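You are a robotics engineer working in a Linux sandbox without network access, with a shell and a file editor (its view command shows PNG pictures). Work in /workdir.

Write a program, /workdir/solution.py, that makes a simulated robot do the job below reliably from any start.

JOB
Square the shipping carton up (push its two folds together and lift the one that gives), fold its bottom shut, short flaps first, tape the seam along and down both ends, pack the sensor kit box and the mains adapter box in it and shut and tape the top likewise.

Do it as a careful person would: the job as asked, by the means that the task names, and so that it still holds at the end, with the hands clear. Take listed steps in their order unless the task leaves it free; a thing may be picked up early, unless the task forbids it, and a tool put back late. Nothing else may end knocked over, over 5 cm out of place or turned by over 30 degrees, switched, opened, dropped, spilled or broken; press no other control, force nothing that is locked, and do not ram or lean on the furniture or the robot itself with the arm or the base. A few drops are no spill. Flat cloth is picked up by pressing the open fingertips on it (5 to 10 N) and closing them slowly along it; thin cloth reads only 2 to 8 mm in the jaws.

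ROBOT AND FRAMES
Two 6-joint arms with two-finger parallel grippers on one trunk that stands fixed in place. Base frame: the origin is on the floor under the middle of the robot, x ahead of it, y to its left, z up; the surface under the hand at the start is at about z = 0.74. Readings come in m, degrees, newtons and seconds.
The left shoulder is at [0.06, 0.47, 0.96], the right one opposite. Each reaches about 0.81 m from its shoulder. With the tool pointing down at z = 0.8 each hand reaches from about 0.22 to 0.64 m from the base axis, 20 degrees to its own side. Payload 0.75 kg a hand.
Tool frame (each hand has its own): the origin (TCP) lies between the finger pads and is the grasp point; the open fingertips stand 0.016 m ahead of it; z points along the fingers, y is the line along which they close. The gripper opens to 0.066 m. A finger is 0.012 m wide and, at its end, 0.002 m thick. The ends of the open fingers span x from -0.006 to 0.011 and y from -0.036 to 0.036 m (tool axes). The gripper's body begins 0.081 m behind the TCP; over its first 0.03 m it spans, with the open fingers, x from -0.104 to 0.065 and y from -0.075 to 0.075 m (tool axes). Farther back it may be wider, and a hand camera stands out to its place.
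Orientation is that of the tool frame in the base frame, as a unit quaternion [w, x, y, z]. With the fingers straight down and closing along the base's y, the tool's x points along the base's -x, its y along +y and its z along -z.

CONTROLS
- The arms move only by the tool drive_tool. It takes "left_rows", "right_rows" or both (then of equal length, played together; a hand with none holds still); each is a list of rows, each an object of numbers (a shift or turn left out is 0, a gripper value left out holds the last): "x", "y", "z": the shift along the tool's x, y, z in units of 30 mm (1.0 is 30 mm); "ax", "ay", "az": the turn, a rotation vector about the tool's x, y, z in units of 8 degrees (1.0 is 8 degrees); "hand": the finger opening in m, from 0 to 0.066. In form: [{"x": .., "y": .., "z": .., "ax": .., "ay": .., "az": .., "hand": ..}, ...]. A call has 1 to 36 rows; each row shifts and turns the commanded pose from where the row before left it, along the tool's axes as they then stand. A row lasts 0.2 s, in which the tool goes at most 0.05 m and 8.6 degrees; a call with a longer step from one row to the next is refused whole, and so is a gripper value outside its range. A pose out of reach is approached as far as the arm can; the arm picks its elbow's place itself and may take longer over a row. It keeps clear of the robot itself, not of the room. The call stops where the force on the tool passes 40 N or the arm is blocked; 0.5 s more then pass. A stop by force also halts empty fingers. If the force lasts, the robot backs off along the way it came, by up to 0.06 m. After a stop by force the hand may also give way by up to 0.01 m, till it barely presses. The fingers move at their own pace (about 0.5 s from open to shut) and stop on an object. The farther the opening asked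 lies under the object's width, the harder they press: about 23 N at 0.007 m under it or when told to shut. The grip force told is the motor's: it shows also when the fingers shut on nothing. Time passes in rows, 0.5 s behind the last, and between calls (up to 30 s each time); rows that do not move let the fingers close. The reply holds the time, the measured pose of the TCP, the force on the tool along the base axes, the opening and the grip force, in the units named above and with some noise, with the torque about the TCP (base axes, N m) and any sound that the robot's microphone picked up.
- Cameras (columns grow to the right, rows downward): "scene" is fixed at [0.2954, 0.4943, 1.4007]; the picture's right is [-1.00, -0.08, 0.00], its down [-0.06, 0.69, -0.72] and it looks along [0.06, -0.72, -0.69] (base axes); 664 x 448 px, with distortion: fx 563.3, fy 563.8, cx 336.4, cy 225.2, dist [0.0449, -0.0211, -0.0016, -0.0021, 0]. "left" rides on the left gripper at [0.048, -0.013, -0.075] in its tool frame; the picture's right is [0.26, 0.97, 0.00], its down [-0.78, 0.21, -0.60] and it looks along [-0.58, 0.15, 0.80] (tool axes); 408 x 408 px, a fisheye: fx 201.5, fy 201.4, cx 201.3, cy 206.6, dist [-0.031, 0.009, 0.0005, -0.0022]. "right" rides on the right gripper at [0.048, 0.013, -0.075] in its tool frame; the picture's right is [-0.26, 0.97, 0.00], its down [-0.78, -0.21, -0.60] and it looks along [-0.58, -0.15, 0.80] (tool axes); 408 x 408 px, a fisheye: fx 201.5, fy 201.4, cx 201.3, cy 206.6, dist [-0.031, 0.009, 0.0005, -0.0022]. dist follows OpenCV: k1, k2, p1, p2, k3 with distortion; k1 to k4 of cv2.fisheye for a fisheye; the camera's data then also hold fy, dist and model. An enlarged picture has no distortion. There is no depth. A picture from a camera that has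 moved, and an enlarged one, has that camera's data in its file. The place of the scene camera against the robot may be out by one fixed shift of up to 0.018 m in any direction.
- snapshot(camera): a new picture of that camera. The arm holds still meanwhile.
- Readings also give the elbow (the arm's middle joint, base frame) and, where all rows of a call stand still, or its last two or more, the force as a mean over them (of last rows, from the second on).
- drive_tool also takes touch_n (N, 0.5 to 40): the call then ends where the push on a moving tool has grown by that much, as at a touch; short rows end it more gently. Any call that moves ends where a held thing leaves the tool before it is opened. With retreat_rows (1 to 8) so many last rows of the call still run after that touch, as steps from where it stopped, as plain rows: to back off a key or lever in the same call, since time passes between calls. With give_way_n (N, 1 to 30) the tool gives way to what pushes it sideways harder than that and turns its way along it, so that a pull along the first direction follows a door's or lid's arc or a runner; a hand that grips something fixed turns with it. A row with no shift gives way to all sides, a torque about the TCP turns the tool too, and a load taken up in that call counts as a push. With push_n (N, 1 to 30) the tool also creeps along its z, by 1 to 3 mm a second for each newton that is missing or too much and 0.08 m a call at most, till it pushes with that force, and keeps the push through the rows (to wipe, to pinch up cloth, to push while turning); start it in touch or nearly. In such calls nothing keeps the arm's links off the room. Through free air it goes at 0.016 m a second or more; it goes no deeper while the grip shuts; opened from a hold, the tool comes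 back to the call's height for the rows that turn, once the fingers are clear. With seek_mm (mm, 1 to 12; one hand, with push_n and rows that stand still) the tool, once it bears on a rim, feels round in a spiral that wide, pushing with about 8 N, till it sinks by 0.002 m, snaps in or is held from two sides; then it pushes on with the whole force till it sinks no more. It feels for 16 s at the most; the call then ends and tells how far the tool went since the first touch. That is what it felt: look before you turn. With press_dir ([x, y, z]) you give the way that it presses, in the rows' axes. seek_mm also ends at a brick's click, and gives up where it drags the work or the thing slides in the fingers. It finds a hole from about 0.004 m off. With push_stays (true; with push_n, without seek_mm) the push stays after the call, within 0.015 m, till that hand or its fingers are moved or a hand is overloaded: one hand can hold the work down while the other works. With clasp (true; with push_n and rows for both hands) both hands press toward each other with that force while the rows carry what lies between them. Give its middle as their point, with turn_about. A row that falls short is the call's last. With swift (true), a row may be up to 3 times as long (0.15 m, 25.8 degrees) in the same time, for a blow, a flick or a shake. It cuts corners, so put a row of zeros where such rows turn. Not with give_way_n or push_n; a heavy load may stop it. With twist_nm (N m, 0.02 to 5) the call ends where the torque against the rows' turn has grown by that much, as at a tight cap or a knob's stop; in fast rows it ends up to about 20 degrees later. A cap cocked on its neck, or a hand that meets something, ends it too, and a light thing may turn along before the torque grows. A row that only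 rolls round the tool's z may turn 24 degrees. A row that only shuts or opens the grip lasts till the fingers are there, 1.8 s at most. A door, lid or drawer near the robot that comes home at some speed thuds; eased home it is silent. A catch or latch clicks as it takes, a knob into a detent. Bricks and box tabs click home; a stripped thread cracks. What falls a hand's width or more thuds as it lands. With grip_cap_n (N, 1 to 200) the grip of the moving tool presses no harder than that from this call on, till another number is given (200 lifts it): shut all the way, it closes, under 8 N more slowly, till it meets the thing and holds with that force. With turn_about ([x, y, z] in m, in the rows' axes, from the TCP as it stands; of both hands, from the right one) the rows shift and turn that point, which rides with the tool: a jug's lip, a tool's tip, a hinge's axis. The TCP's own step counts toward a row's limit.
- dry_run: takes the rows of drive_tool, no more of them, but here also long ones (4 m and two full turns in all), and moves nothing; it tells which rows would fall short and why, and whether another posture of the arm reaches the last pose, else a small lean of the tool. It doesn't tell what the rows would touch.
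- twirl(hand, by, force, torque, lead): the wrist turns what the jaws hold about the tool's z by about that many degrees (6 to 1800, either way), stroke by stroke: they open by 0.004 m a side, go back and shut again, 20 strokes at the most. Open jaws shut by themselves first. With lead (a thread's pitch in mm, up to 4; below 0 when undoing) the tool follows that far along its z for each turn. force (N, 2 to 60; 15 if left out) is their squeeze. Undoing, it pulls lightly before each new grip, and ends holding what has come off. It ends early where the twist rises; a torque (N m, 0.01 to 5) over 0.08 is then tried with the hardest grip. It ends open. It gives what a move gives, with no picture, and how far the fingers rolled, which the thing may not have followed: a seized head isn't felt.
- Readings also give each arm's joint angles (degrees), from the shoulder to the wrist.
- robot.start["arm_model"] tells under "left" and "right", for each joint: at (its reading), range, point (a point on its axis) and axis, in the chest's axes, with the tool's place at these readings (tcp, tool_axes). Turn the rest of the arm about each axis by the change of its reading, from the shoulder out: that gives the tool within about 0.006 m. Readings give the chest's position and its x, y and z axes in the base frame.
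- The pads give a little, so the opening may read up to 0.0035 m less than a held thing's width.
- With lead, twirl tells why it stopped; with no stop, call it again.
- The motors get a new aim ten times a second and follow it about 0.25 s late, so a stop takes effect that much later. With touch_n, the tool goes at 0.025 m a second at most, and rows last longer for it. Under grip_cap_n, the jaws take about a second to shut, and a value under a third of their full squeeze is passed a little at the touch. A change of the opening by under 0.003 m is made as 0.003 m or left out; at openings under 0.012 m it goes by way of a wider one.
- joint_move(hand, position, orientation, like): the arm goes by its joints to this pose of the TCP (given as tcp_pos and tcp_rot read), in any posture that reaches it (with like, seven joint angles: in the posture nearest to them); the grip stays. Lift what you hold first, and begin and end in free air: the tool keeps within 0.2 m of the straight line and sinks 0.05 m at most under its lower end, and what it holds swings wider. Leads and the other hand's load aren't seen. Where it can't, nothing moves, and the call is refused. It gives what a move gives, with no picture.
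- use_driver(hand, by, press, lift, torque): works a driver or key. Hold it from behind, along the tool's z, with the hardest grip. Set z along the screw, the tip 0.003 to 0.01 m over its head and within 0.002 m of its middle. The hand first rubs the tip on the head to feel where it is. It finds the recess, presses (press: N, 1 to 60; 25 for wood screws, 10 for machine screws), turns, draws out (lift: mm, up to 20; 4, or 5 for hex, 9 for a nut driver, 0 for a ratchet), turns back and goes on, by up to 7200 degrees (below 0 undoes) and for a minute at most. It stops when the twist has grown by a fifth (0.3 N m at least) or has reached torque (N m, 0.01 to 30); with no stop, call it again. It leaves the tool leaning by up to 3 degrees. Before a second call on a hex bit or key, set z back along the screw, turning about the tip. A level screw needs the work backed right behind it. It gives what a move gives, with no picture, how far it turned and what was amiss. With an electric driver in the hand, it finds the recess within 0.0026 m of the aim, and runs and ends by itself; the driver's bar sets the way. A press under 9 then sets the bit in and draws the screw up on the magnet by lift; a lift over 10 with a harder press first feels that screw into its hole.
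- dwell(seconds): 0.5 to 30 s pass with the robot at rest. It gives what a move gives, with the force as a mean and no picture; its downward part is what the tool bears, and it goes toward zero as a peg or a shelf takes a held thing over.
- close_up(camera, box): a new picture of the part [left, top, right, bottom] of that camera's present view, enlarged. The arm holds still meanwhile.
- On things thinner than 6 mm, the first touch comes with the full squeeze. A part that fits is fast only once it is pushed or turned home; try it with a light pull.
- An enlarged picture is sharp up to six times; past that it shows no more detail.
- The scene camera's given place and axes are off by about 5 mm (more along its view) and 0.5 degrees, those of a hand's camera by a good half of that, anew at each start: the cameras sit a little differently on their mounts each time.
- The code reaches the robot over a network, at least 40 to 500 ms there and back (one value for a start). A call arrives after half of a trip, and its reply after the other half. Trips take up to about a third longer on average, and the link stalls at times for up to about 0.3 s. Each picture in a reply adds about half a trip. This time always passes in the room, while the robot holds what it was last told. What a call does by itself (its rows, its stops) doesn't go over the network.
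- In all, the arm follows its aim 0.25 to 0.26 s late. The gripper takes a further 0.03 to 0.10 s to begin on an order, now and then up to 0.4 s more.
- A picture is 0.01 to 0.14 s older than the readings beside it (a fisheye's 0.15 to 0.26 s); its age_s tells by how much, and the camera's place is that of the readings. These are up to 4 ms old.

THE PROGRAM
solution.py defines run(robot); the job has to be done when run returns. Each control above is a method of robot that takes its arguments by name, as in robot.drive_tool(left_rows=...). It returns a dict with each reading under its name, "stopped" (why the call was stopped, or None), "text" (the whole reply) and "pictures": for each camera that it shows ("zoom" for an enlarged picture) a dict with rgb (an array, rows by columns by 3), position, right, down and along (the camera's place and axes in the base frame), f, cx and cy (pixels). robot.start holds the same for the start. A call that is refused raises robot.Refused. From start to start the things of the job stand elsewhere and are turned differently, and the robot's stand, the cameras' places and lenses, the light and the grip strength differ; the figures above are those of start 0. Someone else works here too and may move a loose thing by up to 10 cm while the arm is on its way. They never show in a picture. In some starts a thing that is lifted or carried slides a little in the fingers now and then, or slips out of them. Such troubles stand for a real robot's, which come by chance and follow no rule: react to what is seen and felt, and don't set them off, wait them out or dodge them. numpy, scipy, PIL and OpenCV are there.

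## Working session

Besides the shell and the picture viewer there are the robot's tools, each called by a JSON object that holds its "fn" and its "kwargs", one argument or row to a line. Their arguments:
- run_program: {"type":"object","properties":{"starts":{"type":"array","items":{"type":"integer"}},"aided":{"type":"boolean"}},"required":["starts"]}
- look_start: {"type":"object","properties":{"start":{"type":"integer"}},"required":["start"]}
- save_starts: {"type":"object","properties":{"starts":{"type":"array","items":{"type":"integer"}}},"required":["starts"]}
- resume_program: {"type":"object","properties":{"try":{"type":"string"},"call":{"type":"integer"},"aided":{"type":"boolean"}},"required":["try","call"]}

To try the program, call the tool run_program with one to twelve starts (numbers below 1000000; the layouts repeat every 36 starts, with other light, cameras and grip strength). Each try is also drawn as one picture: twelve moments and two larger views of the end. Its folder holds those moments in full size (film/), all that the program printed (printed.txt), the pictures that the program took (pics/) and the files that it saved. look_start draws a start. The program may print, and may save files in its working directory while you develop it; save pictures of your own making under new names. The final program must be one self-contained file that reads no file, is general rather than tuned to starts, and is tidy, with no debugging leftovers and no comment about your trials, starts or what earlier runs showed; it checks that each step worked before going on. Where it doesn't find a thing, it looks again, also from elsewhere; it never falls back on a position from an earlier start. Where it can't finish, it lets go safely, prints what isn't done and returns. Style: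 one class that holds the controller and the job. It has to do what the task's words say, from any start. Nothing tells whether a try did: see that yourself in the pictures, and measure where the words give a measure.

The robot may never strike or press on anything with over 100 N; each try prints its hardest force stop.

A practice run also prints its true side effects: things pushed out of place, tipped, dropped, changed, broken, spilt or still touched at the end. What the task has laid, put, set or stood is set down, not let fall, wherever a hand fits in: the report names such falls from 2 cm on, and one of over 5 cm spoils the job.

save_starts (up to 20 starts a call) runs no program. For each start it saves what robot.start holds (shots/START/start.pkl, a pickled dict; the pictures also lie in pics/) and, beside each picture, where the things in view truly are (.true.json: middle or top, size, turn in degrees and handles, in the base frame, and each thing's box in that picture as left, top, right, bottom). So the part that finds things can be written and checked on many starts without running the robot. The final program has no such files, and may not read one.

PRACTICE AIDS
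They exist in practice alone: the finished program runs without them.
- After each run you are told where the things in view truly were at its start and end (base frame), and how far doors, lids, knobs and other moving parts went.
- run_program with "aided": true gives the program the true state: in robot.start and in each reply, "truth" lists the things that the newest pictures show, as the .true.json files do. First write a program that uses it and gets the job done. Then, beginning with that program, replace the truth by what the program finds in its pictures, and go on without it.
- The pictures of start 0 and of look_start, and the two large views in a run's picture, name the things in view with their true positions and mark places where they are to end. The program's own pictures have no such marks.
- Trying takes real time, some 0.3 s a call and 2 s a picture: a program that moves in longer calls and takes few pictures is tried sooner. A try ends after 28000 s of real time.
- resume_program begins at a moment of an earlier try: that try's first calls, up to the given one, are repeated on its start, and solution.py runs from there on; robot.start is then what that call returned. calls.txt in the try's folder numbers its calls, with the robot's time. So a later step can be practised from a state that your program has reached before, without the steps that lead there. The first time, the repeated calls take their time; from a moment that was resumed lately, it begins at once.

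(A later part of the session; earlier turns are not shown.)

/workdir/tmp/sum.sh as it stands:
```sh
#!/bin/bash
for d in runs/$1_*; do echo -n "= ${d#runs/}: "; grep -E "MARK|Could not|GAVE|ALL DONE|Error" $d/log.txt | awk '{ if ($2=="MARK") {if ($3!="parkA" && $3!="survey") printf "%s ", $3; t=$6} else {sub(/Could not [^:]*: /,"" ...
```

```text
truly, parts that move: shipping carton back bottom flap turns from 90 (shut) to 0 (open) degrees: 0 at the start, -1.5 to 90.4 on the way, 90 at the end; shipping carton front bottom flap turns from 90 (shut) to 0 (open) degrees: 0 at the start, -1.5 to 90.4 on the way, 90 at the end; shipping carton left bottom flap turns from 90 (shut) to 0 (open) degrees: 0 at the start, 0 to 172 on the way, 89.7 at the end; shipping carton back wall turns from 90 (shut) to 0 (open) degrees: 178 at the start, 49.8 to 178 on the way, 92.5 at the end; shipping carton left wall turns from 90 (shut) to 0 (open) degrees: 2 at the start, 2 to 130.2 on the way, 87.5 at the end; shipping carton back top flap turns from 90 (shut) to 0 (open) degrees: 0 at the start, -48.9 to 90.8 on the way, 90.1 at the end; shipping carton left top flap turns from 90 (shut) to 0 (open) degrees: 0 at the start, 0 to 172 on the way, 104.8 at the end; shipping carton front top flap turns from 90 (shut) to 0 (open) degrees: 0 at the start, -58.6 to 90.3 on the way, 90.3 at the end

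start 23: the program ran to its end; ended at 1306 s after 639 calls; force stops 1, the hardest at 40 N; side effects: none; picture: runs/118_start23/film.png
truly, at the start (base frame, m): shipping carton middle [0.294, -0.127, 0.742], turned -82.0 degrees; sensor kit box middle [0.356, 0.083, 0.76], turned -57.0 degrees; shipping carton inside top [0.25, -0.133, 0.818], turned -82.0 degrees; mains adapter box middle [0.5, 0.002, 0.76], turned 88.0 degrees; shipping carton back top flap middle [0.403, -0.263, 0.751], turned to 0.0 degrees (shut 90.0, open 0.0); shipping carton back wall middle [0.315, -0.275, 0.751], turned to 178.0 degrees (shut 90.0, open 0.0); blue patch plug middle [0.372, 0.198, 0.746], turned -90.0 degrees; shipping carton right top flap middle [0.404, -0.293, 0.744], turned to -0.0 degrees (shut 90.0, open 0.0); shipping carton front top flap middle [0.382, -0.114, 0.742], turned to 0.0 degrees (shut 90.0, open 0.0); shipping carton right wall middle [0.32, -0.305, 0.744], turned to 2.0 degrees (shut 90.0, open 0.0); shipping carton left top flap middle [0.374, -0.085, 0.748], turned to 0.0 degrees (shut 90.0, open 0.0); shipping carton left wall middle [0.29, -0.097, 0.748], turned to 2.0 degrees (shut 90.0, open 0.0); shipping carton back bottom flap middle [0.227, -0.287, 0.751], turned to 0.0 degrees (shut 90.0, open 0.0); blue patch plug middle [0.372, 0.246, 0.746], turned -90.0 degrees; blue patch lead middle [0.263, 0.222, 0.743]; shipping carton right bottom flap middle [0.235, -0.317, 0.744], turned to -0.0 degrees (shut 90.0, open 0.0)
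truly, at the end (base frame, m): shipping carton middle [0.442, -0.089, 0.792], turned -54.0 degrees; shipping carton back top flap middle [0.352, -0.161, 0.843], turned to 90.0 degrees (shut 90.0, open 0.0); shipping carton right top flap middle [0.421, -0.193, 0.839], turned to 90.0 degrees (shut 90.0, open 0.0); black patch lead middle [0.263, 0.326, 0.743]; black patch plug middle [0.372, 0.35, 0.746], turned -90.0 degrees; shipping carton back wall middle [0.321, -0.184, 0.792], turned to 92.2 degrees (shut 90.0, open 0.0); green patch plug middle [0.372, 0.406, 0.746], turned -90.0 degrees; black patch plug middle [0.372, 0.302, 0.746], turned -90.0 degrees; green patch lead middle [0.263, 0.43, 0.743]; green patch plug middle [0.372, 0.454, 0.746], turned -90.0 degrees; shipping carton right wall middle [0.444, -0.223, 0.792], turned to 87.8 degrees (shut 90.0, open 0.0); blue patch lead middle [0.265, 0.218, 0.743]; blue patch plug middle [0.375, 0.218, 0.746], turned -100.0 degrees; shipping carton front top flap middle [0.411, -0.112, 0.843], turned to 90.3 degrees (shut 90.0, open 0.0); blue patch plug middle [0.372, 0.198, 0.746], turned -90.0 degrees; shipping carton left top flap middle [0.342, -0.079, 0.829], turned to 104.8 degrees (shut 90.0, open 0.0)
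truly, parts that move: shipping carton back top flap turns from 90 (shut) to 0 (open) degrees: 0 at the start, -58.1 to 90.8 on the way, 90 at the end; shipping carton back wall turns from 90 (shut) to 0 (open) degrees: 178 at the start, 49 to 178 on the way, 92.2 at the end; shipping carton right top flap turns from 90 (shut) to 0 (open) degrees: -0 at the start, -0 to 109.2 on the way, 90 at the end; shipping carton front top flap turns from 90 (shut) to 0 (open) degrees: 0 at the start, -62.8 to 90.3 on the way, 90.3 at the end; shipping carton right wall turns from 90 (shut) to 0 (open) degrees: 2 at the start, 2 to 131 on the way, 87.8 at the end; shipping carton left top flap turns from 90 (shut) to 0 (open) degrees: 0 at the start, 0 to 172 on the way, 104.8 at the end; shipping carton left wall turns from 90 (shut) to 0 (open) degrees: 2 at the start, 2 to 131 on the way, 87.8 at the end; shipping carton back bottom flap turns from 90 (shut) to 0 (open) degrees: 0 at the start, -1.5 to 90.4 on the way, 90 at the end

start 24: the program ran to its end; ended at 911 s after 473 calls; force stops 0; side effects: pk node is still touched; pk adapter is still touched; picture: runs/118_start24/film.png
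truly, at the start (base frame, m): shipping carton middle [0.386, -0.093, 0.742], turned 10.0 degrees; sensor kit box middle [0.558, 0.184, 0.76], turned -6.0 degrees; shipping carton inside top [0.393, -0.137, 0.818], turned 10.0 degrees; mains adapter box middle [0.344, 0.107, 0.76], turned -163.0 degrees; shipping carton left wall middle [0.356, -0.098, 0.748], turned to 2.0 degrees (shut 90.0, open 0.0); shipping carton left bottom flap middle [0.37, -0.181, 0.748], turned to 0.0 degrees (shut 90.0, open 0.0); shipping carton front bottom flap middle [0.401, -0.18, 0.742], turned to 0.0 degrees (shut 90.0, open 0.0); shipping carton left top flap middle [0.342, -0.014, 0.748], turned to 0.0 degrees (shut 90.0, open 0.0); blue patch plug middle [0.422, 0.248, 0.746], turned -90.0 degrees; blue patch lead middle [0.313, 0.272, 0.743]; shipping carton front top flap middle [0.371, -0.005, 0.742], turned to 0.0 degrees (shut 90.0, open 0.0); blue patch plug middle [0.422, 0.296, 0.746], turned -90.0 degrees; red tape gun middle [0.438, -0.33, 0.769], turned 15.0 degrees; shipping carton back top flap middle [0.519, 0.02, 0.751], turned to 0.0 degrees (shut 90.0, open 0.0); shipping carton back wall middle [0.534, -0.068, 0.751], turned to 178.0 degrees (shut 90.0, open 0.0); shipping carton back bottom flap middle [0.548, -0.155, 0.751], turned to 0.0 degrees (shut 90.0, open 0.0)
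truly, at the end (base frame, m): shipping carton middle [0.454, 0.022, 0.792], turned -82.0 degrees; sensor kit box middle [0.109, -0.043, 0.853], turned -60.0 degrees; shipping carton inside top [0.378, 0.011, 0.748], turned -82.0 degrees; mains adapter box middle [0.11, 0.086, 0.853], turned 180.0 degrees; shipping carton left top flap middle [0.364, 0.114, 0.877], turned to 0.0 degrees (shut 90.0, open 0.0); shipping carton right top flap middle [0.393, -0.097, 0.877], turned to 0.7 degrees (shut 90.0, open 0.0); shipping carton back top flap middle [0.292, -0.007, 0.88], turned to -15.9 degrees (shut 90.0, open 0.0); shipping carton left wall middle [0.364, 0.114, 0.792], turned to 87.4 degrees (shut 90.0, open 0.0); shipping carton right wall middle [0.393, -0.098, 0.792], turned to 87.4 degrees (shut 90.0, open 0.0); shipping carton back wall middle [0.303, -0.006, 0.793], turned to 92.6 degrees (shut 90.0, open 0.0); shipping carton front top flap middle [0.476, 0.025, 0.874], turned to -35.2 degrees (shut 90.0, open 0.0); shipping carton left bottom flap middle [0.37, 0.076, 0.746], turned to 89.8 degrees (shut 90.0, open 0.0); blue patch lead middle [0.313, 0.268, 0.743]; shipping carton right bottom flap middle [0.386, -0.06, 0.746], turned to 89.8 degrees (shut 90.0, open 0.0); blue patch plug middle [0.422, 0.231, 0.746], turned -94.0 degrees; shipping carton back bottom flap middle [0.34, -0.001, 0.742], turned to 89.9 degrees (shut 90.0, open 0.0)
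truly, parts that move: shipping carton left wall turns from 90 (shut) to 0 (open) degrees: 2 at the start, 2 to 126.7 on the way, 87.4 at the end; shipping carton left bottom flap turns from 90 (shut) to 0 (open) degrees: 0 at the start, 0 to 172 on the way, 89.8 at the end; shipping carton front bottom flap turns from 90 (shut) to 0 (open) degrees: 0 at the start, -1.5 to 90.4 on the way, 90.1 at the end; shipping carton left top flap turns from 90 (shut) to 0 (open) degrees: 0 at the start, 0 to 0 on the way, 0 at the end; shipping carton front top flap turns from 90 (shut) to 0 (open) degrees: 0 at the start, -72.7 to 1.9 on the way, -35.2 at the end; shipping carton back top flap turns from 90 (shut) to 0 (open) degrees: 0 at the start, -37.1 to 3.3 on the way, -15.9 at the end; shipping carton back wall turns from 90 (shut) to 0 (open) degrees: 178 at the start, 53.3 to 178 on the way, 92.6 at the end; shipping carton back bottom flap turns from 90 (shut) to 0 (open) degrees: 0 at the start, -1.5 to 90.3 on the way, 89.9 at the end

start 25: the program ran to its end; ended at 1128 s after 606 calls; force stops 0; side effects: none; picture: runs/118_start25/film.png
truly, at the start (base frame, m): shipping carton middle [0.375, -0.065, 0.742], turned -90.0 degrees; sensor kit box middle [0.575, 0.0, 0.76], turned 139.0 degrees; shipping carton inside top [0.331, -0.065, 0.818], turned -90.0 degrees; mains adapter box middle [0.343, 0.174, 0.76], turned -34.0 degrees; blue patch plug middle [0.422, 0.248, 0.746], turned -90.0 degrees; blue patch lead middle [0.313, 0.272, 0.743]; blue patch plug middle [0.422, 0.296, 0.746], turned -90.0 degrees; shipping carton back bottom flap middle [0.287, -0.215, 0.751], turned to 0.0 degrees (shut 90.0, open 0.0); shipping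 carton back wall middle [0.375, -0.215, 0.751], turned to 178.0 degrees (shut 90.0, open 0.0); black patch plug middle [0.422, 0.352, 0.746], turned -90.0 degrees; shipping carton front bottom flap middle [0.287, -0.065, 0.742], turned to 0.0 degrees (shut 90.0, open 0.0); shipping carton left bottom flap middle [0.291, -0.035, 0.748], turned to 0.0 degrees (shut 90.0, open 0.0); shipping carton left wall middle [0.375, -0.035, 0.748], turned to 2.0 degrees (shut 90.0, open 0.0); shipping carton back top flap middle [0.464, -0.215, 0.751], turned to 0.0 degrees (shut 90.0, open 0.0); black patch lead middle [0.313, 0.376, 0.743]; black patch plug middle [0.422, 0.4, 0.746], turned -90.0 degrees
truly, at the end (base frame, m): shipping carton middle [0.451, -0.105, 0.792], turned -55.0 degrees; shipping carton back top flap middle [0.361, -0.177, 0.843], turned to 90.0 degrees (shut 90.0, open 0.0); shipping carton right top flap middle [0.429, -0.209, 0.839], turned to 90.0 degrees (shut 90.0, open 0.0); shipping carton back wall middle [0.33, -0.199, 0.792], turned to 92.5 degrees (shut 90.0, open 0.0); black patch lead middle [0.313, 0.376, 0.743]; shipping carton right wall middle [0.452, -0.239, 0.792], turned to 87.5 degrees (shut 90.0, open 0.0); blue patch lead middle [0.314, 0.273, 0.743]; black patch plug middle [0.422, 0.352, 0.746], turned -90.0 degrees; shipping carton front top flap middle [0.42, -0.127, 0.843], turned to 90.3 degrees (shut 90.0, open 0.0); green patch lead middle [0.313, 0.48, 0.743]; blue patch plug middle [0.423, 0.296, 0.746], turned -90.0 degrees; red tape gun middle [0.442, -0.457, 0.769], turned 8.0 degrees; green patch plug middle [0.422, 0.456, 0.746], turned -90.0 degrees; blue patch plug middle [0.424, 0.252, 0.746], turned -90.0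 degrees; shipping carton left top flap middle [0.351, -0.094, 0.829], turned to 104.7 degrees (shut 90.0, open 0.0); shipping carton left wall middle [0.329, -0.064, 0.792], turned to 87.5 degrees (shut 90.0, open 0.0)
truly, parts that move: shipping carton back bottom flap turns from 90 (shut) to 0 (open) degrees: 0 at the start, -1.5 to 90.4 on the way, 90 at the end; shipping carton back wall turns from 90 (shut) to 0 (open) degrees: 178 at the start, 55.4 to 178 on the way, 92.5 at the end; shipping carton front bottom flap turns from 90 (shut) to 0 (open) degrees: 0 at the start, -1.5 to 90.4 on the way, 90 at the end; shipping carton left bottom flap turns from 90 (shut) to 0 (open) degrees: 0 at the start, 0 to 172 on the way, 89.7 at the end; shipping carton left wall turns from 90 (shut) to 0 (open) degrees: 2 at the start, 2 to 124.6 on the way, 87.5 at the end; shipping carton back top flap turns from 90 (shut) to 0 (open) degrees: 0 at the start, -42.3 to 90.8 on the way, 90 at the end; shipping carton front top flap turns from 90 (shut) to 0 (open) degrees: 0 at the start, -60.4 to 90.4 on the way, 90.3 at the end; shipping carton left top flap turns from 90 (shut) to 0 (open) degrees: 0 at the start, 0 to 172 on the way, 104.7 at the end

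start 26: the program ran to its end; ended at 1388 s after 637 calls; force stops 0; side effects: none; picture: runs/118_start26/film.png
truly, at the start (base frame, m): shipping carton middle [0.279, -0.125, 0.742], turned -62.0 degrees; sensor kit box middle [0.454, 0.072, 0.76], turned -55.0 degrees; shipping carton inside top [0.24, -0.145, 0.818], turned -62.0 degrees; mains adapter box middle [0.316, 0.069, 0.76], turned 156.0 degrees; shipping carton left top flap middle [0.34, -0.058, 0.748], turned to 0.0 degrees (shut 90.0, open 0.0); blue patch plug middle [0.372, 0.198, 0.746], turned -90.0 degrees; shipping carton front top flap middle [0.358, -0.083, 0.742], turned to 0.0 degrees (shut 90.0, open 0.0); shipping carton left wall middle [0.265, -0.098, 0.748], turned to 2.0 degrees (shut 90.0, open 0.0); shipping carton back wall middle [0.35, -0.257, 0.751], turned to 178.0 degrees (shut 90.0, open 0.0); blue patch lead middle [0.263, 0.222, 0.743]; blue patch plug middle [0.372, 0.246, 0.746], turned -90.0 degrees; shipping carton back top flap middle [0.428, -0.215, 0.751], turned to 0.0 degrees (shut 90.0, open 0.0); shipping carton back bottom flap middle [0.271, -0.299, 0.751], turned to 0.0 degrees (shut 90.0, open 0.0); black patch plug middle [0.372, 0.302, 0.746], turned -90.0 degrees; shipping carton left bottom flap middle [0.19, -0.138, 0.748], turned to 0.0 degrees (shut 90.0, open 0.0); shipping carton front bottom flap middle [0.201, -0.166, 0.742], turned to 0.0 degrees (shut 90.0, open 0.0)
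truly, at the end (base frame, m): shipping carton middle [0.438, -0.082, 0.792], turned -56.0 degrees; shipping carton back top flap middle [0.346, -0.152, 0.843], turned to 90.0 degrees (shut 90.0, open 0.0); shipping carton right top flap middle [0.414, -0.185, 0.839], turned to 90.0 degrees (shut 90.0, open 0.0); black patch lead middle [0.263, 0.326, 0.743]; black patch plug middle [0.372, 0.35, 0.746], turned -90.0 degrees; green patch plug middle [0.372, 0.406, 0.746], turned -90.0 degrees; shipping carton back wall middle [0.315, -0.173, 0.792], turned to 92.4 degrees (shut 90.0, open 0.0); green patch lead middle [0.263, 0.43, 0.743]; green patch plug middle [0.372, 0.454, 0.746], turned -90.0 degrees; shipping carton right wall middle [0.437, -0.216, 0.792], turned to 87.6 degrees (shut 90.0, open 0.0); red tape gun middle [0.429, -0.447, 0.769], turned 18.0 degrees; blue patch lead middle [0.264, 0.217, 0.743]; shipping carton front top flap middle [0.407, -0.103, 0.843], turned to 90.3 degrees (shut 90.0, open 0.0); blue patch plug middle [0.373, 0.216, 0.746], turned -100.0 degrees; blue patch plug middle [0.372, 0.198, 0.746], turned -90.0 degrees; shipping carton left top flap middle [0.338, -0.069, 0.829], turned to 104.8 degrees (shut 90.0, open 0.0)
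truly, parts that move: shipping carton left top flap turns from 90 (shut) to 0 (open) degrees: 0 at the start, 0 to 172 on the way, 104.8 at the end; shipping carton front top flap turns from 90 (shut) to 0 (open) degrees: 0 at the start, -64.5 to 90.4 on the way, 90.3 at the end; shipping carton left wall turns from 90 (shut) to 0 (open) degrees: 2 at the start, 2 to 125.8 on the way, 87.6 at the end; shipping carton back wall turns from 90 (shut) to 0 (open) degrees: 178 at the start, 54.2 to 178 on the way, 92.4 at the end; shipping carton back top flap turns from 90 (shut) to 0 (open) degrees: 0 at the start, -44.9 to 90.8 on the way, 90 at the end; shipping carton back bottom flap turns from 90 (shut) to 0 (open) degrees: 0 at the start, -1.5 to 90.4 on the way, 90 at the end; shipping carton left bottom flap turns from 90 (shut) to 0 (open) degrees: 0 at the start, 0 to 172 on the way, 89.7 at the end; shipping carton front bottom flap turns from 90 (shut) to 0 (open) degrees: 0 at the start, -1.5 to 90.4 on the way, 90 at the end

start 27: the program ran to its end; ended at 1178 s after 563 calls; force stops 0; side effects: none; picture: runs/118_start27/film.png
truly, at the start (base frame, m): shipping carton middle [0.466, 0.049, 0.742], turned -93.0 degrees; sensor kit box middle [0.597, 0.203, 0.76], turned 45.0 degrees; shipping carton inside top [0.422, 0.052, 0.818], turned -93.0 degrees; mains adapter box middle [0.469, 0.222, 0.76], turned -69.0 degrees; shipping carton back bottom flap middle [0.368, -0.095, 0.751], turned to 0.0 degrees (shut 90.0, open 0.0); blue patch lead middle [0.413, 0.322, 0.743]; shipping carton right bottom flap middle [0.371, -0.125, 0.744], turned to -0.0 degrees (shut 90.0, open 0.0); blue patch plug middle [0.522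, 0.298, 0.746], turned -90.0 degrees; blue patch plug middle [0.522, 0.346, 0.746], turned -90.0 degrees; black patch lead middle [0.413, 0.426, 0.743]; shipping carton front bottom flap middle [0.378, 0.055, 0.742], turned to 0.0 degrees (shut 90.0, open 0.0); black patch plug middle [0.522, 0.402, 0.746], turned -90.0 degrees; shipping carton back wall middle [0.457, -0.101, 0.751], turned to 178.0 degrees (shut 90.0, open 0.0); shipping carton left bottom flap middle [0.383, 0.084, 0.748], turned to 0.0 degrees (shut 90.0, open 0.0); shipping carton right wall middle [0.455, -0.131, 0.744], turned to 2.0 degrees (shut 90.0, open 0.0); black patch plug middle [0.522, 0.45, 0.746], turned -90.0 degrees
truly, at the end (base frame, m): shipping carton middle [0.48, -0.108, 0.792], turned -56.0 degrees; shipping carton back top flap middle [0.388, -0.178, 0.843], turned to 90.0 degrees (shut 90.0, open 0.0); shipping carton right top flap middle [0.455, -0.212, 0.839], turned to 90.0 degrees (shut 90.0, open 0.0); shipping carton back wall middle [0.356, -0.2, 0.792], turned to 92.5 degrees (shut 90.0, open 0.0); blue patch lead middle [0.413, 0.322, 0.743]; black patch lead middle [0.413, 0.426, 0.743]; shipping carton right wall middle [0.478, -0.243, 0.792], turned to 87.5 degrees (shut 90.0, open 0.0); shipping carton front top flap middle [0.448, -0.13, 0.843], turned to 90.3 degrees (shut 90.0, open 0.0); shipping carton left top flap middle [0.38, -0.095, 0.829], turned to 104.8 degrees (shut 90.0, open 0.0); green patch lead middle [0.413, 0.53, 0.743]; blue patch plug middle [0.522, 0.346, 0.746], turned -90.0 degrees; black patch plug middle [0.522, 0.402, 0.746], turned -90.0 degrees; blue patch plug middle [0.522, 0.298, 0.746], turned -90.0 degrees; black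 patch plug middle [0.522, 0.45, 0.746], turned -90.0 degrees; red tape gun middle [0.541, -0.411, 0.769], turned -11.0 degrees; shipping carton left wall middle [0.358, -0.066, 0.792], turned to 87.5 degrees (shut 90.0, open 0.0)
truly, parts that move: shipping carton back bottom flap turns from 90 (shut) to 0 (open) degrees: 0 at the start, -1.5 to 90.4 on the way, 90 at the end; shipping carton right bottom flap turns from 90 (shut) to 0 (open) degrees: -0 at the start, -0 to 172 on the way, 89.7 at the end; shipping carton front bottom flap turns from 90 (shut) to 0 (open) degrees: 0 at the start, -1.5 to 90.4 on the way, 90 at the end; shipping carton back wall turns from 90 (shut) to 0 (open) degrees: 178 at the start, 52.3 to 178 on the way, 92.5 at the end; shipping carton left bottom flap turns from 90 (shut) to 0 (open) degrees: 0 at the start, 0 to 172 on the way, 89.7 at the end; shipping carton right wall turns from 90 (shut) to 0 (open) degrees: 2 at the start, 2 to 127.7 on the way, 87.5 at the end; shipping carton left wall turns from 90 (shut) to 0 (open) degrees: 2 at the start, 2 to 127.7 on the way, 87.5 at the end; shipping carton left top flap turns from 90 (shut) to 0 (open) degrees: 0 at the start, 0 to 172 on the way, 104.8 at the end

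start 28: the program ran to its end; ended at 1181 s after 625 calls; force stops 1, the hardest at 40 N; side effects: none; picture: runs/118_start28/film.png
truly, at the start (base frame, m): shipping carton middle [0.425, 0.035, 0.742], turned -90.0 degrees; sensor kit box middle [0.585, 0.25, 0.76], turned 30.0 degrees; shipping carton inside top [0.381, 0.035, 0.818], turned -90.0 degrees; mains adapter box middle [0.407, 0.242, 0.76], turned -161.0 degrees; shipping carton back bottom flap middle [0.337, -0.115, 0.751], turned to 0.0 degrees (shut 90.0, open 0.0); shipping carton back wall middle [0.425, -0.115, 0.751], turned to 178.0 degrees (shut 90.0, open 0.0); shipping carton front bottom flap middle [0.337, 0.035, 0.742], turned to 0.0 degrees (shut 90.0, open 0.0); blue patch lead middle [0.363, 0.372, 0.743]; shipping carton left bottom flap middle [0.341, 0.065, 0.748], turned to 0.0 degrees (shut 90.0, open 0.0); blue patch plug middle [0.472, 0.348, 0.746], turned -90.0 degrees; shipping carton left wall middle [0.426, 0.065, 0.748], turned to 2.0 degrees (shut 90.0, open 0.0); blue patch plug middle [0.472, 0.396, 0.746], turned -90.0 degrees; shipping carton back top flap middle [0.514, -0.115, 0.751], turned to 0.0 degrees (shut 90.0, open 0.0); black patch plug middle [0.472, 0.452, 0.746], turned -90.0 degrees; black patch lead middle [0.363, 0.476, 0.743]; shipping carton front top flap middle [0.514, 0.035, 0.742], turned to 0.0 degrees (shut 90.0, open 0.0)
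truly, at the end (base frame, m): shipping carton middle [0.455, -0.105, 0.792], turned -55.0 degrees; shipping carton back top flap middle [0.365, -0.177, 0.843], turned to 90.1 degrees (shut 90.0, open 0.0); shipping carton right top flap middle [0.433, -0.209, 0.839], turned to 90.0 degrees (shut 90.0, open 0.0); shipping carton back wall middle [0.333, -0.199, 0.792], turned to 92.5 degrees (shut 90.0, open 0.0); blue patch lead middle [0.363, 0.372, 0.743]; shipping carton right wall middle [0.456, -0.239, 0.792], turned to 87.5 degrees (shut 90.0, open 0.0); shipping carton front top flap middle [0.424, -0.127, 0.843], turned to 90.3 degrees (shut 90.0, open 0.0); shipping carton left top flap middle [0.355, -0.094, 0.829], turned to 104.8 degrees (shut 90.0, open 0.0); blue patch plug middle [0.472, 0.348, 0.746], turned -90.0 degrees; blue patch plug middle [0.472, 0.396, 0.746], turned -90.0 degrees; fuse pack middle [0.319, -0.572, 0.757], turned 178.0 degrees; black patch plug middle [0.472, 0.452, 0.746], turned -90.0 degrees; red tape gun middle [0.504, -0.353, 0.769], turned 7.0 degrees; shipping carton left wall middle [0.333, -0.065, 0.792], turned to 87.5 degrees (shut 90.0, open 0.0); earthing block middle [0.316, -0.635, 0.759], turned -94.0 degrees
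truly, parts that move: shipping carton back bottom flap turns from 90 (shut) to 0 (open) degrees: 0 at the start, -1.5 to 90.5 on the way, 90 at the end; shipping carton back wall turns from 90 (shut) to 0 (open) degrees: 178 at the start, 52.5 to 178 on the way, 92.5 at the end; shipping carton front bottom flap turns from 90 (shut) to 0 (open) degrees: 0 at the start, -1.5 to 90.5 on the way, 90 at the end; shipping carton left bottom flap turns from 90 (shut) to 0 (open) degrees: 0 at the start, 0 to 172 on the way, 89.7 at the end; shipping carton left wall turns from 90 (shut) to 0 (open) degrees: 2 at the start, 2 to 127.5 on the way, 87.5 at the end; shipping carton back top flap turns from 90 (shut) to 0 (open) degrees: 0 at the start, -55.2 to 90.8 on the way, 90.1 at the end; shipping carton front top flap turns from 90 (shut) to 0 (open) degrees: 0 at the start, -70.9 to 90.3 on the way, 90.3 at the end; shipping carton right bottom flap turns from 90 (shut) to 0 (open) degrees: -0 at the start, -0 to 172 on the way, 89.7 at the end

start 29: the program ran to its end; ended at 1219 s after 654 calls; force stops 0; side effects: none; picture: runs/118_start29/film.png
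truly, at the start (base frame, m): sensor kit box middle [0.558, 0.121, 0.76], turned -165.0 degrees; shipping carton inside top [0.415, -0.045, 0.818], turned -113.0 degrees; mains adapter box middle [0.408, 0.143, 0.76], turned 48.0 degrees; shipping carton back bottom flap middle [0.315, -0.165, 0.751], turned to 0.0 degrees (shut 90.0, open 0.0); shipping carton right bottom flap middle [0.307, -0.195, 0.744], turned to -0.0 degrees (shut 90.0, open 0.0); blue patch lead middle [0.363, 0.272, 0.743]; shipping carton front bottom flap middle [0.374, -0.028, 0.742], turned to 0.0 degrees (shut 90.0, open 0.0); shipping carton back wall middle [0.397, -0.201, 0.751], turned to 178.0 degrees (shut 90.0, open 0.0); shipping carton left bottom flap middle [0.39, -0.002, 0.748], turned to 0.0 degrees (shut 90.0, open 0.0); shipping carton right wall middle [0.385, -0.228, 0.744], turned to 2.0 degrees (shut 90.0, open 0.0); blue patch plug middle [0.472, 0.248, 0.746], turned -90.0 degrees; blue patch plug middle [0.472, 0.296, 0.746], turned -90.0 degrees; shipping carton left wall middle [0.468, -0.035, 0.748], turned to 2.0 degrees (shut 90.0, open 0.0); black patch lead middle [0.363, 0.376, 0.743]; shipping carton back top flap middle [0.478, -0.236, 0.751], turned to 0.0 degrees (shut 90.0, open 0.0); black patch plug middle [0.472, 0.352, 0.746], turned -90.0 degrees
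truly, at the end (base frame, m): shipping carton middle [0.459, -0.101, 0.792], turned -55.0 degrees; shipping carton back top flap middle [0.369, -0.172, 0.843], turned to 90.0 degrees (shut 90.0, open 0.0); shipping carton right top flap middle [0.437, -0.204, 0.839], turned to 90.0 degrees (shut 90.0, open 0.0); shipping carton back wall middle [0.338, -0.194, 0.792], turned to 92.5 degrees (shut 90.0, open 0.0); black patch lead middle [0.363, 0.376, 0.743]; shipping carton right wall middle [0.46, -0.235, 0.792], turned to 87.5 degrees (shut 90.0, open 0.0); blue patch lead middle [0.363, 0.272, 0.743]; shipping carton front top flap middle [0.428, -0.123, 0.843], turned to 90.3 degrees (shut 90.0, open 0.0); green patch lead middle [0.363, 0.48, 0.743]; black patch plug middle [0.472, 0.352, 0.746], turned -90.0 degrees; shipping carton left top flap middle [0.359, -0.09, 0.829], turned to 104.8 degrees (shut 90.0, open 0.0); black patch plug middle [0.472, 0.4, 0.746], turned -90.0 degrees; blue patch plug middle [0.472, 0.296, 0.746], turned -90.0 degrees; green patch plug middle [0.472, 0.456, 0.746], turned -90.0 degrees; red tape gun middle [0.488, -0.446, 0.769], turned 8.0 degrees; blue patch plug middle [0.472, 0.248, 0.746], turned -90.0 degrees
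truly, parts that move: shipping carton back bottom flap turns from 90 (shut) to 0 (open) degrees: 0 at the start, -1.5 to 90.5 on the way, 90 at the end; shipping carton right bottom flap turns from 90 (shut) to 0 (open) degrees: -0 at the start, -0 to 171.8 on the way, 89.7 at the end; shipping carton front bottom flap turns from 90 (shut) to 0 (open) degrees: 0 at the start, -1.5 to 90.5 on the way, 90 at the end; shipping carton back wall turns from 90 (shut) to 0 (open) degrees: 178 at the start, 55.2 to 178 on the way, 92.5 at the end; shipping carton left bottom flap turns from 90 (shut) to 0 (open) degrees: 0 at the start, 0 to 172 on the way, 92 at the end; shipping carton right wall turns from 90 (shut) to 0 (open) degrees: 2 at the start, 2 to 124.8 on the way, 87.5 at the end; shipping carton left wall turns from 90 (shut) to 0 (open) degrees: 2 at the start, 2 to 124.8 on the way, 87.5 at the end; shipping carton back top flap turns from 90 (shut) to 0 (open) degrees: 0 at the start, -52.1 to 90.8 on the way, 90 at the end

start 30: the program ran to its end; ended at 711 s after 387 calls; force stops 4, the hardest at 40 N; side effects: pk node is still touched; pk adapter is still touched; picture: runs/118_start30/film.png
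truly, at the start (base frame, m): sensor kit box middle [0.49, 0.166, 0.76], turned -52.0 degrees; shipping carton inside top [0.447, -0.065, 0.818], turned -114.0 degrees; mains adapter box middle [0.309, 0.117, 0.76], turned 68.0 degrees; shipping carton back bottom flap middle [0.346, -0.184, 0.751], turned to 0.0 degrees (shut 90.0, open 0.0); blue patch lead middle [0.313, 0.272, 0.743]; blue patch plug middle [0.422, 0.248, 0.746], turned -90.0 degrees; shipping carton right bottom flap middle [0.337, -0.213, 0.744], turned to -0.0 degrees (shut 90.0, open 0.0); shipping carton back wall middle [0.427, -0.22, 0.751], turned to 178.0 degrees (shut 90.0, open 0.0); shipping carton front bottom flap middle [0.407, -0.047, 0.742], turned to 0.0 degrees (shut 90.0, open 0.0); blue patch plug middle [0.422, 0.296, 0.746], turned -90.0 degrees; shipping carton left bottom flap middle [0.423, -0.021, 0.748], turned to 0.0 degrees (shut 90.0, open 0.0); shipping carton right wall middle [0.415, -0.248, 0.744], turned to 2.0 degrees (shut 90.0, open 0.0); shipping carton left wall middle [0.5, -0.056, 0.748], turned to 2.0 degrees (shut 90.0, open 0.0); black patch plug middle [0.422, 0.352, 0.746], turned -90.0 degrees; black patch lead middle [0.313, 0.376, 0.743]; shipping carton back top flap middle [0.508, -0.256, 0.751], turned to 0.0 degrees (shut 90.0, open 0.0)
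truly, at the end (base frame, m): shipping carton middle [0.436, 0.027, 0.792], turned -83.0 degrees; sensor kit box middle [0.103, -0.044, 0.853], turned -120.0 degrees; mains adapter box middle [0.103, 0.085, 0.853], turned 60.0 degrees; shipping carton left top flap middle [0.347, 0.122, 0.877], turned to -1.0 degrees (shut 90.0, open 0.0); shipping carton back top flap middle [0.283, 0.003, 0.881], turned to -1.5 degrees (shut 90.0, open 0.0); shipping carton front top flap middle [0.436, 0.027, 0.881], turned to -0.1 degrees (shut 90.0, open 0.0); shipping carton left wall middle [0.347, 0.121, 0.792], turned to 87.4 degrees (shut 90.0, open 0.0); shipping carton back wall middle [0.284, 0.003, 0.792], turned to 92.6 degrees (shut 90.0, open 0.0); shipping carton right top flap middle [0.372, -0.091, 0.877], turned to 0.0 degrees (shut 90.0, open 0.0); shipping carton left bottom flap middle [0.353, 0.083, 0.746], turned to 90.3 degrees (shut 90.0, open 0.0); shipping carton back bottom flap middle [0.322, 0.007, 0.742], turned to 90.2 degrees (shut 90.0, open 0.0); shipping carton front bottom flap middle [0.398, 0.023, 0.742], turned to 90.2 degrees (shut 90.0, open 0.0); shipping carton right wall middle [0.372, -0.091, 0.792], turned to 87.4 degrees (shut 90.0, open 0.0); shipping carton right bottom flap middle [0.366, -0.054, 0.747], turned to 91.5 degrees (shut 90.0, open 0.0); blue patch plug middle [0.419, 0.216, 0.746], turned -103.0 degrees; blue patch lead middle [0.312, 0.267, 0.743]
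truly, parts that move: shipping carton back bottom flap turns from 90 (shut) to 0 (open) degrees: 0 at the start, -1.5 to 90.5 on the way, 90.2 at the end; shipping carton right bottom flap turns from 90 (shut) to 0 (open) degrees: -0 at the start, -0 to 172 on the way, 91.5 at the end; shipping carton back wall turns from 90 (shut) to 0 (open) degrees: 178 at the start, 51.7 to 178 on the way, 92.6 at the end; shipping carton front bottom flap turns from 90 (shut) to 0 (open) degrees: 0 at the start, -1.5 to 90.4 on the way, 90.2 at the end; shipping carton left bottom flap turns from 90 (shut) to 0 (open) degrees: 0 at the start, 0 to 172 on the way, 90.3 at the end; shipping carton right wall turns from 90 (shut) to 0 (open) degrees: 2 at the start, 2 to 128.3 on the way, 87.4 at the end; shipping carton left wall turns from 90 (shut) to 0 (open) degrees: 2 at the start, 2 to 128.3 on the way, 87.4 at the end; shipping carton back top flap turns from 90 (shut) to 0 (open) degrees: 0 at the start, -1.5 to 3.5 on the way, -1.5 at the end

start 31: the program ran to its end; ended at 855 s after 403 calls; force stops 2, the hardest at 40 N; side effects: pk node is still touched; pk adapter is still touched; picture: runs/118_start31/film.png
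truly, at the start (base frame, m): sensor kit box middle [0.5, 0.14, 0.76], turned -59.0 degrees; shipping carton inside top [0.357, -0.091, 0.818], turned -93.0 degrees; mains adapter box middle [0.255, 0.102, 0.76], turned -3.0 degrees; shipping carton back bottom flap middle [0.305, -0.239, 0.751], turned to 0.0 degrees (shut 90.0, open 0.0); shipping carton front bottom flap middle [0.313, -0.089, 0.742], turned to 0.0 degrees (shut 90.0, open 0.0); shipping carton left bottom flap middle [0.318, -0.059, 0.748], turned to 0.0 degrees (shut 90.0, open 0.0); shipping carton back wall middle [0.393, -0.243, 0.751], turned to 178.0 degrees (shut 90.0, open 0.0); shipping carton left wall middle [0.403, -0.064, 0.748], turned to 2.0 degrees (shut 90.0, open 0.0); shipping carton right bottom flap middle [0.307, -0.269, 0.744], turned to -0.0 degrees (shut 90.0, open 0.0); shipping carton right wall middle [0.392, -0.274, 0.744], turned to 2.0 degrees (shut 90.0, open 0.0); blue patch plug middle [0.372, 0.248, 0.746], turned -90.0 degrees; shipping carton back top flap middle [0.482, -0.248, 0.751], turned to 0.0 degrees (shut 90.0, open 0.0); shipping carton left top flap middle [0.488, -0.068, 0.748], turned to 0.0 degrees (shut 90.0, open 0.0); shipping carton front top flap middle [0.49, -0.098, 0.742], turned to 0.0 degrees (shut 90.0, open 0.0); blue patch lead middle [0.263, 0.272, 0.743]; blue patch plug middle [0.372, 0.296, 0.746], turned -90.0 degrees
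truly, at the end (base frame, m): shipping carton middle [0.431, 0.006, 0.792], turned -90.0 degrees; sensor kit box middle [0.101, -0.045, 0.853], turned -59.0 degrees; shipping carton inside top [0.354, 0.006, 0.748], turned -90.0 degrees; mains adapter box middle [0.098, 0.085, 0.853], turned -30.0 degrees; shipping carton right top flap middle [0.355, -0.104, 0.877], turned to 0.0 degrees (shut 90.0, open 0.0); shipping carton left top flap middle [0.354, 0.109, 0.877], turned to 1.5 degrees (shut 90.0, open 0.0); shipping carton back top flap middle [0.268, 0.0, 0.88], turned to -14.7 degrees (shut 90.0, open 0.0); shipping carton right wall middle [0.354, -0.104, 0.792], turned to 87.4 degrees (shut 90.0, open 0.0); shipping carton left wall middle [0.354, 0.11, 0.792], turned to 87.4 degrees (shut 90.0, open 0.0); shipping carton back wall middle [0.278, 0.0, 0.792], turned to 92.6 degrees (shut 90.0, open 0.0); shipping carton front top flap middle [0.45, 0.006, 0.876], turned to -29.0 degrees (shut 90.0, open 0.0); shipping carton right bottom flap middle [0.353, -0.066, 0.746], turned to 90.2 degrees (shut 90.0, open 0.0); blue patch lead middle [0.263, 0.272, 0.743]; shipping carton left bottom flap middle [0.356, 0.071, 0.746], turned to 90.7 degrees (shut 90.0, open 0.0); blue patch plug middle [0.372, 0.248, 0.746], turned -90.0 degrees; shipping carton back bottom flap middle [0.316, 0.0, 0.742], turned to 90.1 degrees (shut 90.0, open 0.0)
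truly, parts that move: shipping carton back bottom flap turns from 90 (shut) to 0 (open) degrees: 0 at the start, -1.4 to 90.4 on the way, 90.1 at the end; shipping carton front bottom flap turns from 90 (shut) to 0 (open) degrees: 0 at the start, -1.5 to 90.5 on the way, 90.2 at the end; shipping carton left bottom flap turns from 90 (shut) to 0 (open) degrees: 0 at the start, 0 to 172 on the way, 90.7 at the end; shipping carton back wall turns from 90 (shut) to 0 (open) degrees: 178 at the start, 52.5 to 178 on the way, 92.6 at the end; shipping carton left wall turns from 90 (shut) to 0 (open) degrees: 2 at the start, 2 to 127.5 on the way, 87.4 at the end; shipping carton right bottom flap turns from 90 (shut) to 0 (open) degrees: -0 at the start, -0 to 172 on the way, 90.2 at the end; shipping carton right wall turns from 90 (shut) to 0 (open) degrees: 2 at the start, 2 to 127.5 on the way, 87.4 at the end; shipping carton back top flap turns from 90 (shut) to 0 (open) degrees: 0 at the start, -35 to 2.8 on the way, -14.7 at the end
```

```bash
cd /workdir; tmp/sum.sh 118 2>&1 | sed 's/stopped in row \([0-9]*\) (\([a-z]*\) hand): the force on the tool passed its limit a/F\1\2/g' | cut -c1-420
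```

```text
= 118_start17: parkK lined popped stood short shut1 carried mid laid taped1 flipped A K near shut2 carried mid laid taped2 [ALL DONE] t=1094.3
= 118_start18: parkK lined popped stood short shut1 carried mid laid taped1 flipped [stopped in row 2 (right hand): the force on the tool passed its limit ] A K near shut2 carried [stopped in row 4 (right hand): the held thing left the tool; the comma] carried [stopped in row 18 (right hand): the held thing left the tool; the comm] [no hand can reach.] [GAVE UP taped2] t=1029.8
= 118_start22: parkK lined popped stood short shut1 carried mid laid taped1 flipped A K near shut2 carried mid laid taped2 [ALL DONE] t=1103.5
= 118_start23: parkK lined [the flat carton doesn't open.] lined [the flat carton doesn't open.] lined popped stood short shut1 carried mid laid taped1 flipped [stopped in row 2 (right hand): the force on the tool passed its limit ] A K near shut2 carried mid laid taped2 [ALL DONE] t=1293.5
= 118_start24: parkK lined popped stood short shut1 carried mid laid taped1 flipped [the long flaps don't stay open.] [the long flaps don't stay open.] [the long flaps don't stay open.] [GAVE UP A] t=721.5
= 118_start25: parkK lined [the flat carton doesn't open.] lined [the flat carton doesn't open.] lined popped stood short shut1 carried mid laid taped1 flipped A K near shut2 carried mid laid taped2 [ALL DONE] t=1113.8
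= 118_start26: parkK lined popped stood short shut1 carried [stopped in row 5 (right hand): the held thing left the tool; the comma] carried mid laid taped1 flipped A K near shut2 carried mid laid taped2 [ALL DONE] t=1372.6
= 118_start27: parkK lined popped stood short shut1 carried mid laid taped1 flipped A K near shut2 carried mid laid taped2 [ALL DONE] t=1162.1
= 118_start28: parkK lined popped stood short shut1 carried mid laid taped1 flipped [stopped in row 2 (right hand): the force on the tool passed its limit ] [the long flaps don't stay open.] A K near shut2 carried mid laid taped2 [ALL DONE] t=1164.2
= 118_start29: parkK lined popped stood short shut1 carried mid laid taped1 flipped [the long flaps don't stay open.] [the long flaps don't stay open.] A K near shut2 carried mid laid taped2 [ALL DONE] t=1205.2
= 118_start30: [stopped in row 5 (left hand): the held thing left the tool; the comman] parkK lined popped stood short shut1 carried mid laid taped1 flipped [stopped in row 4 (right hand): the force on the tool passed its limit ] [F3left] [F3left] [GAVE UP A] t=682.0
= 118_start31: parkK lined popped stood short shut1 carried mid laid taped1 flipped [stopped in row 2 (right hand): the force on the tool passed its limit ] [the long flaps don't stay open.] [stopped in row 2 (right hand): the force on the tool passed its limit ] [GAVE UP A] t=688.5
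```

```bash
cd /workdir; tmp/sum.sh 118 2>&1 | cut -c1-220 | head -150
```

```text
= 118_start17: parkK lined popped stood short shut1 carried mid laid taped1 flipped A K near shut2 carried mid laid taped2 [ALL DONE] t=1094.3
= 118_start18: parkK lined popped stood short shut1 carried mid laid taped1 flipped [stopped in row 2 (right hand): the force on the tool passed its limit ] A K near shut2 carried [stopped in row 4 (right hand): the held
= 118_start22: parkK lined popped stood short shut1 carried mid laid taped1 flipped A K near shut2 carried mid laid taped2 [ALL DONE] t=1103.5
= 118_start23: parkK lined [the flat carton doesn't open.] lined [the flat carton doesn't open.] lined popped stood short shut1 carried mid laid taped1 flipped [stopped in row 2 (right hand): the force on the tool passed
= 118_start24: parkK lined popped stood short shut1 carried mid laid taped1 flipped [the long flaps don't stay open.] [the long flaps don't stay open.] [the long flaps don't stay open.] [GAVE UP A] t=721.5
= 118_start25: parkK lined [the flat carton doesn't open.] lined [the flat carton doesn't open.] lined popped stood short shut1 carried mid laid taped1 flipped A K near shut2 carried mid laid taped2 [ALL DONE] t=1113.8
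= 118_start26: parkK lined popped stood short shut1 carried [stopped in row 5 (right hand): the held thing left the tool; the comma] carried mid laid taped1 flipped A K near shut2 carried mid laid taped2 [ALL DONE] t=137
= 118_start27: parkK lined popped stood short shut1 carried mid laid taped1 flipped A K near shut2 carried mid laid taped2 [ALL DONE] t=1162.1
= 118_start28: parkK lined popped stood short shut1 carried mid laid taped1 flipped [stopped in row 2 (right hand): the force on the tool passed its limit ] [the long flaps don't stay open.] A K near shut2 carried mid la
= 118_start29: parkK lined popped stood short shut1 carried mid laid taped1 flipped [the long flaps don't stay open.] [the long flaps don't stay open.] A K near shut2 carried mid laid taped2 [ALL DONE] t=1205.2
= 118_start30: [stopped in row 5 (left hand): the held thing left the tool; the comman] parkK lined popped stood short shut1 carried mid laid taped1 flipped [stopped in row 4 (right hand): the force on the tool passed it
= 118_start31: parkK lined popped stood short shut1 carried mid laid taped1 flipped [stopped in row 2 (right hand): the force on the tool passed its limit ] [the long flaps don't stay open.] [stopped in row 2 (right hand
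```

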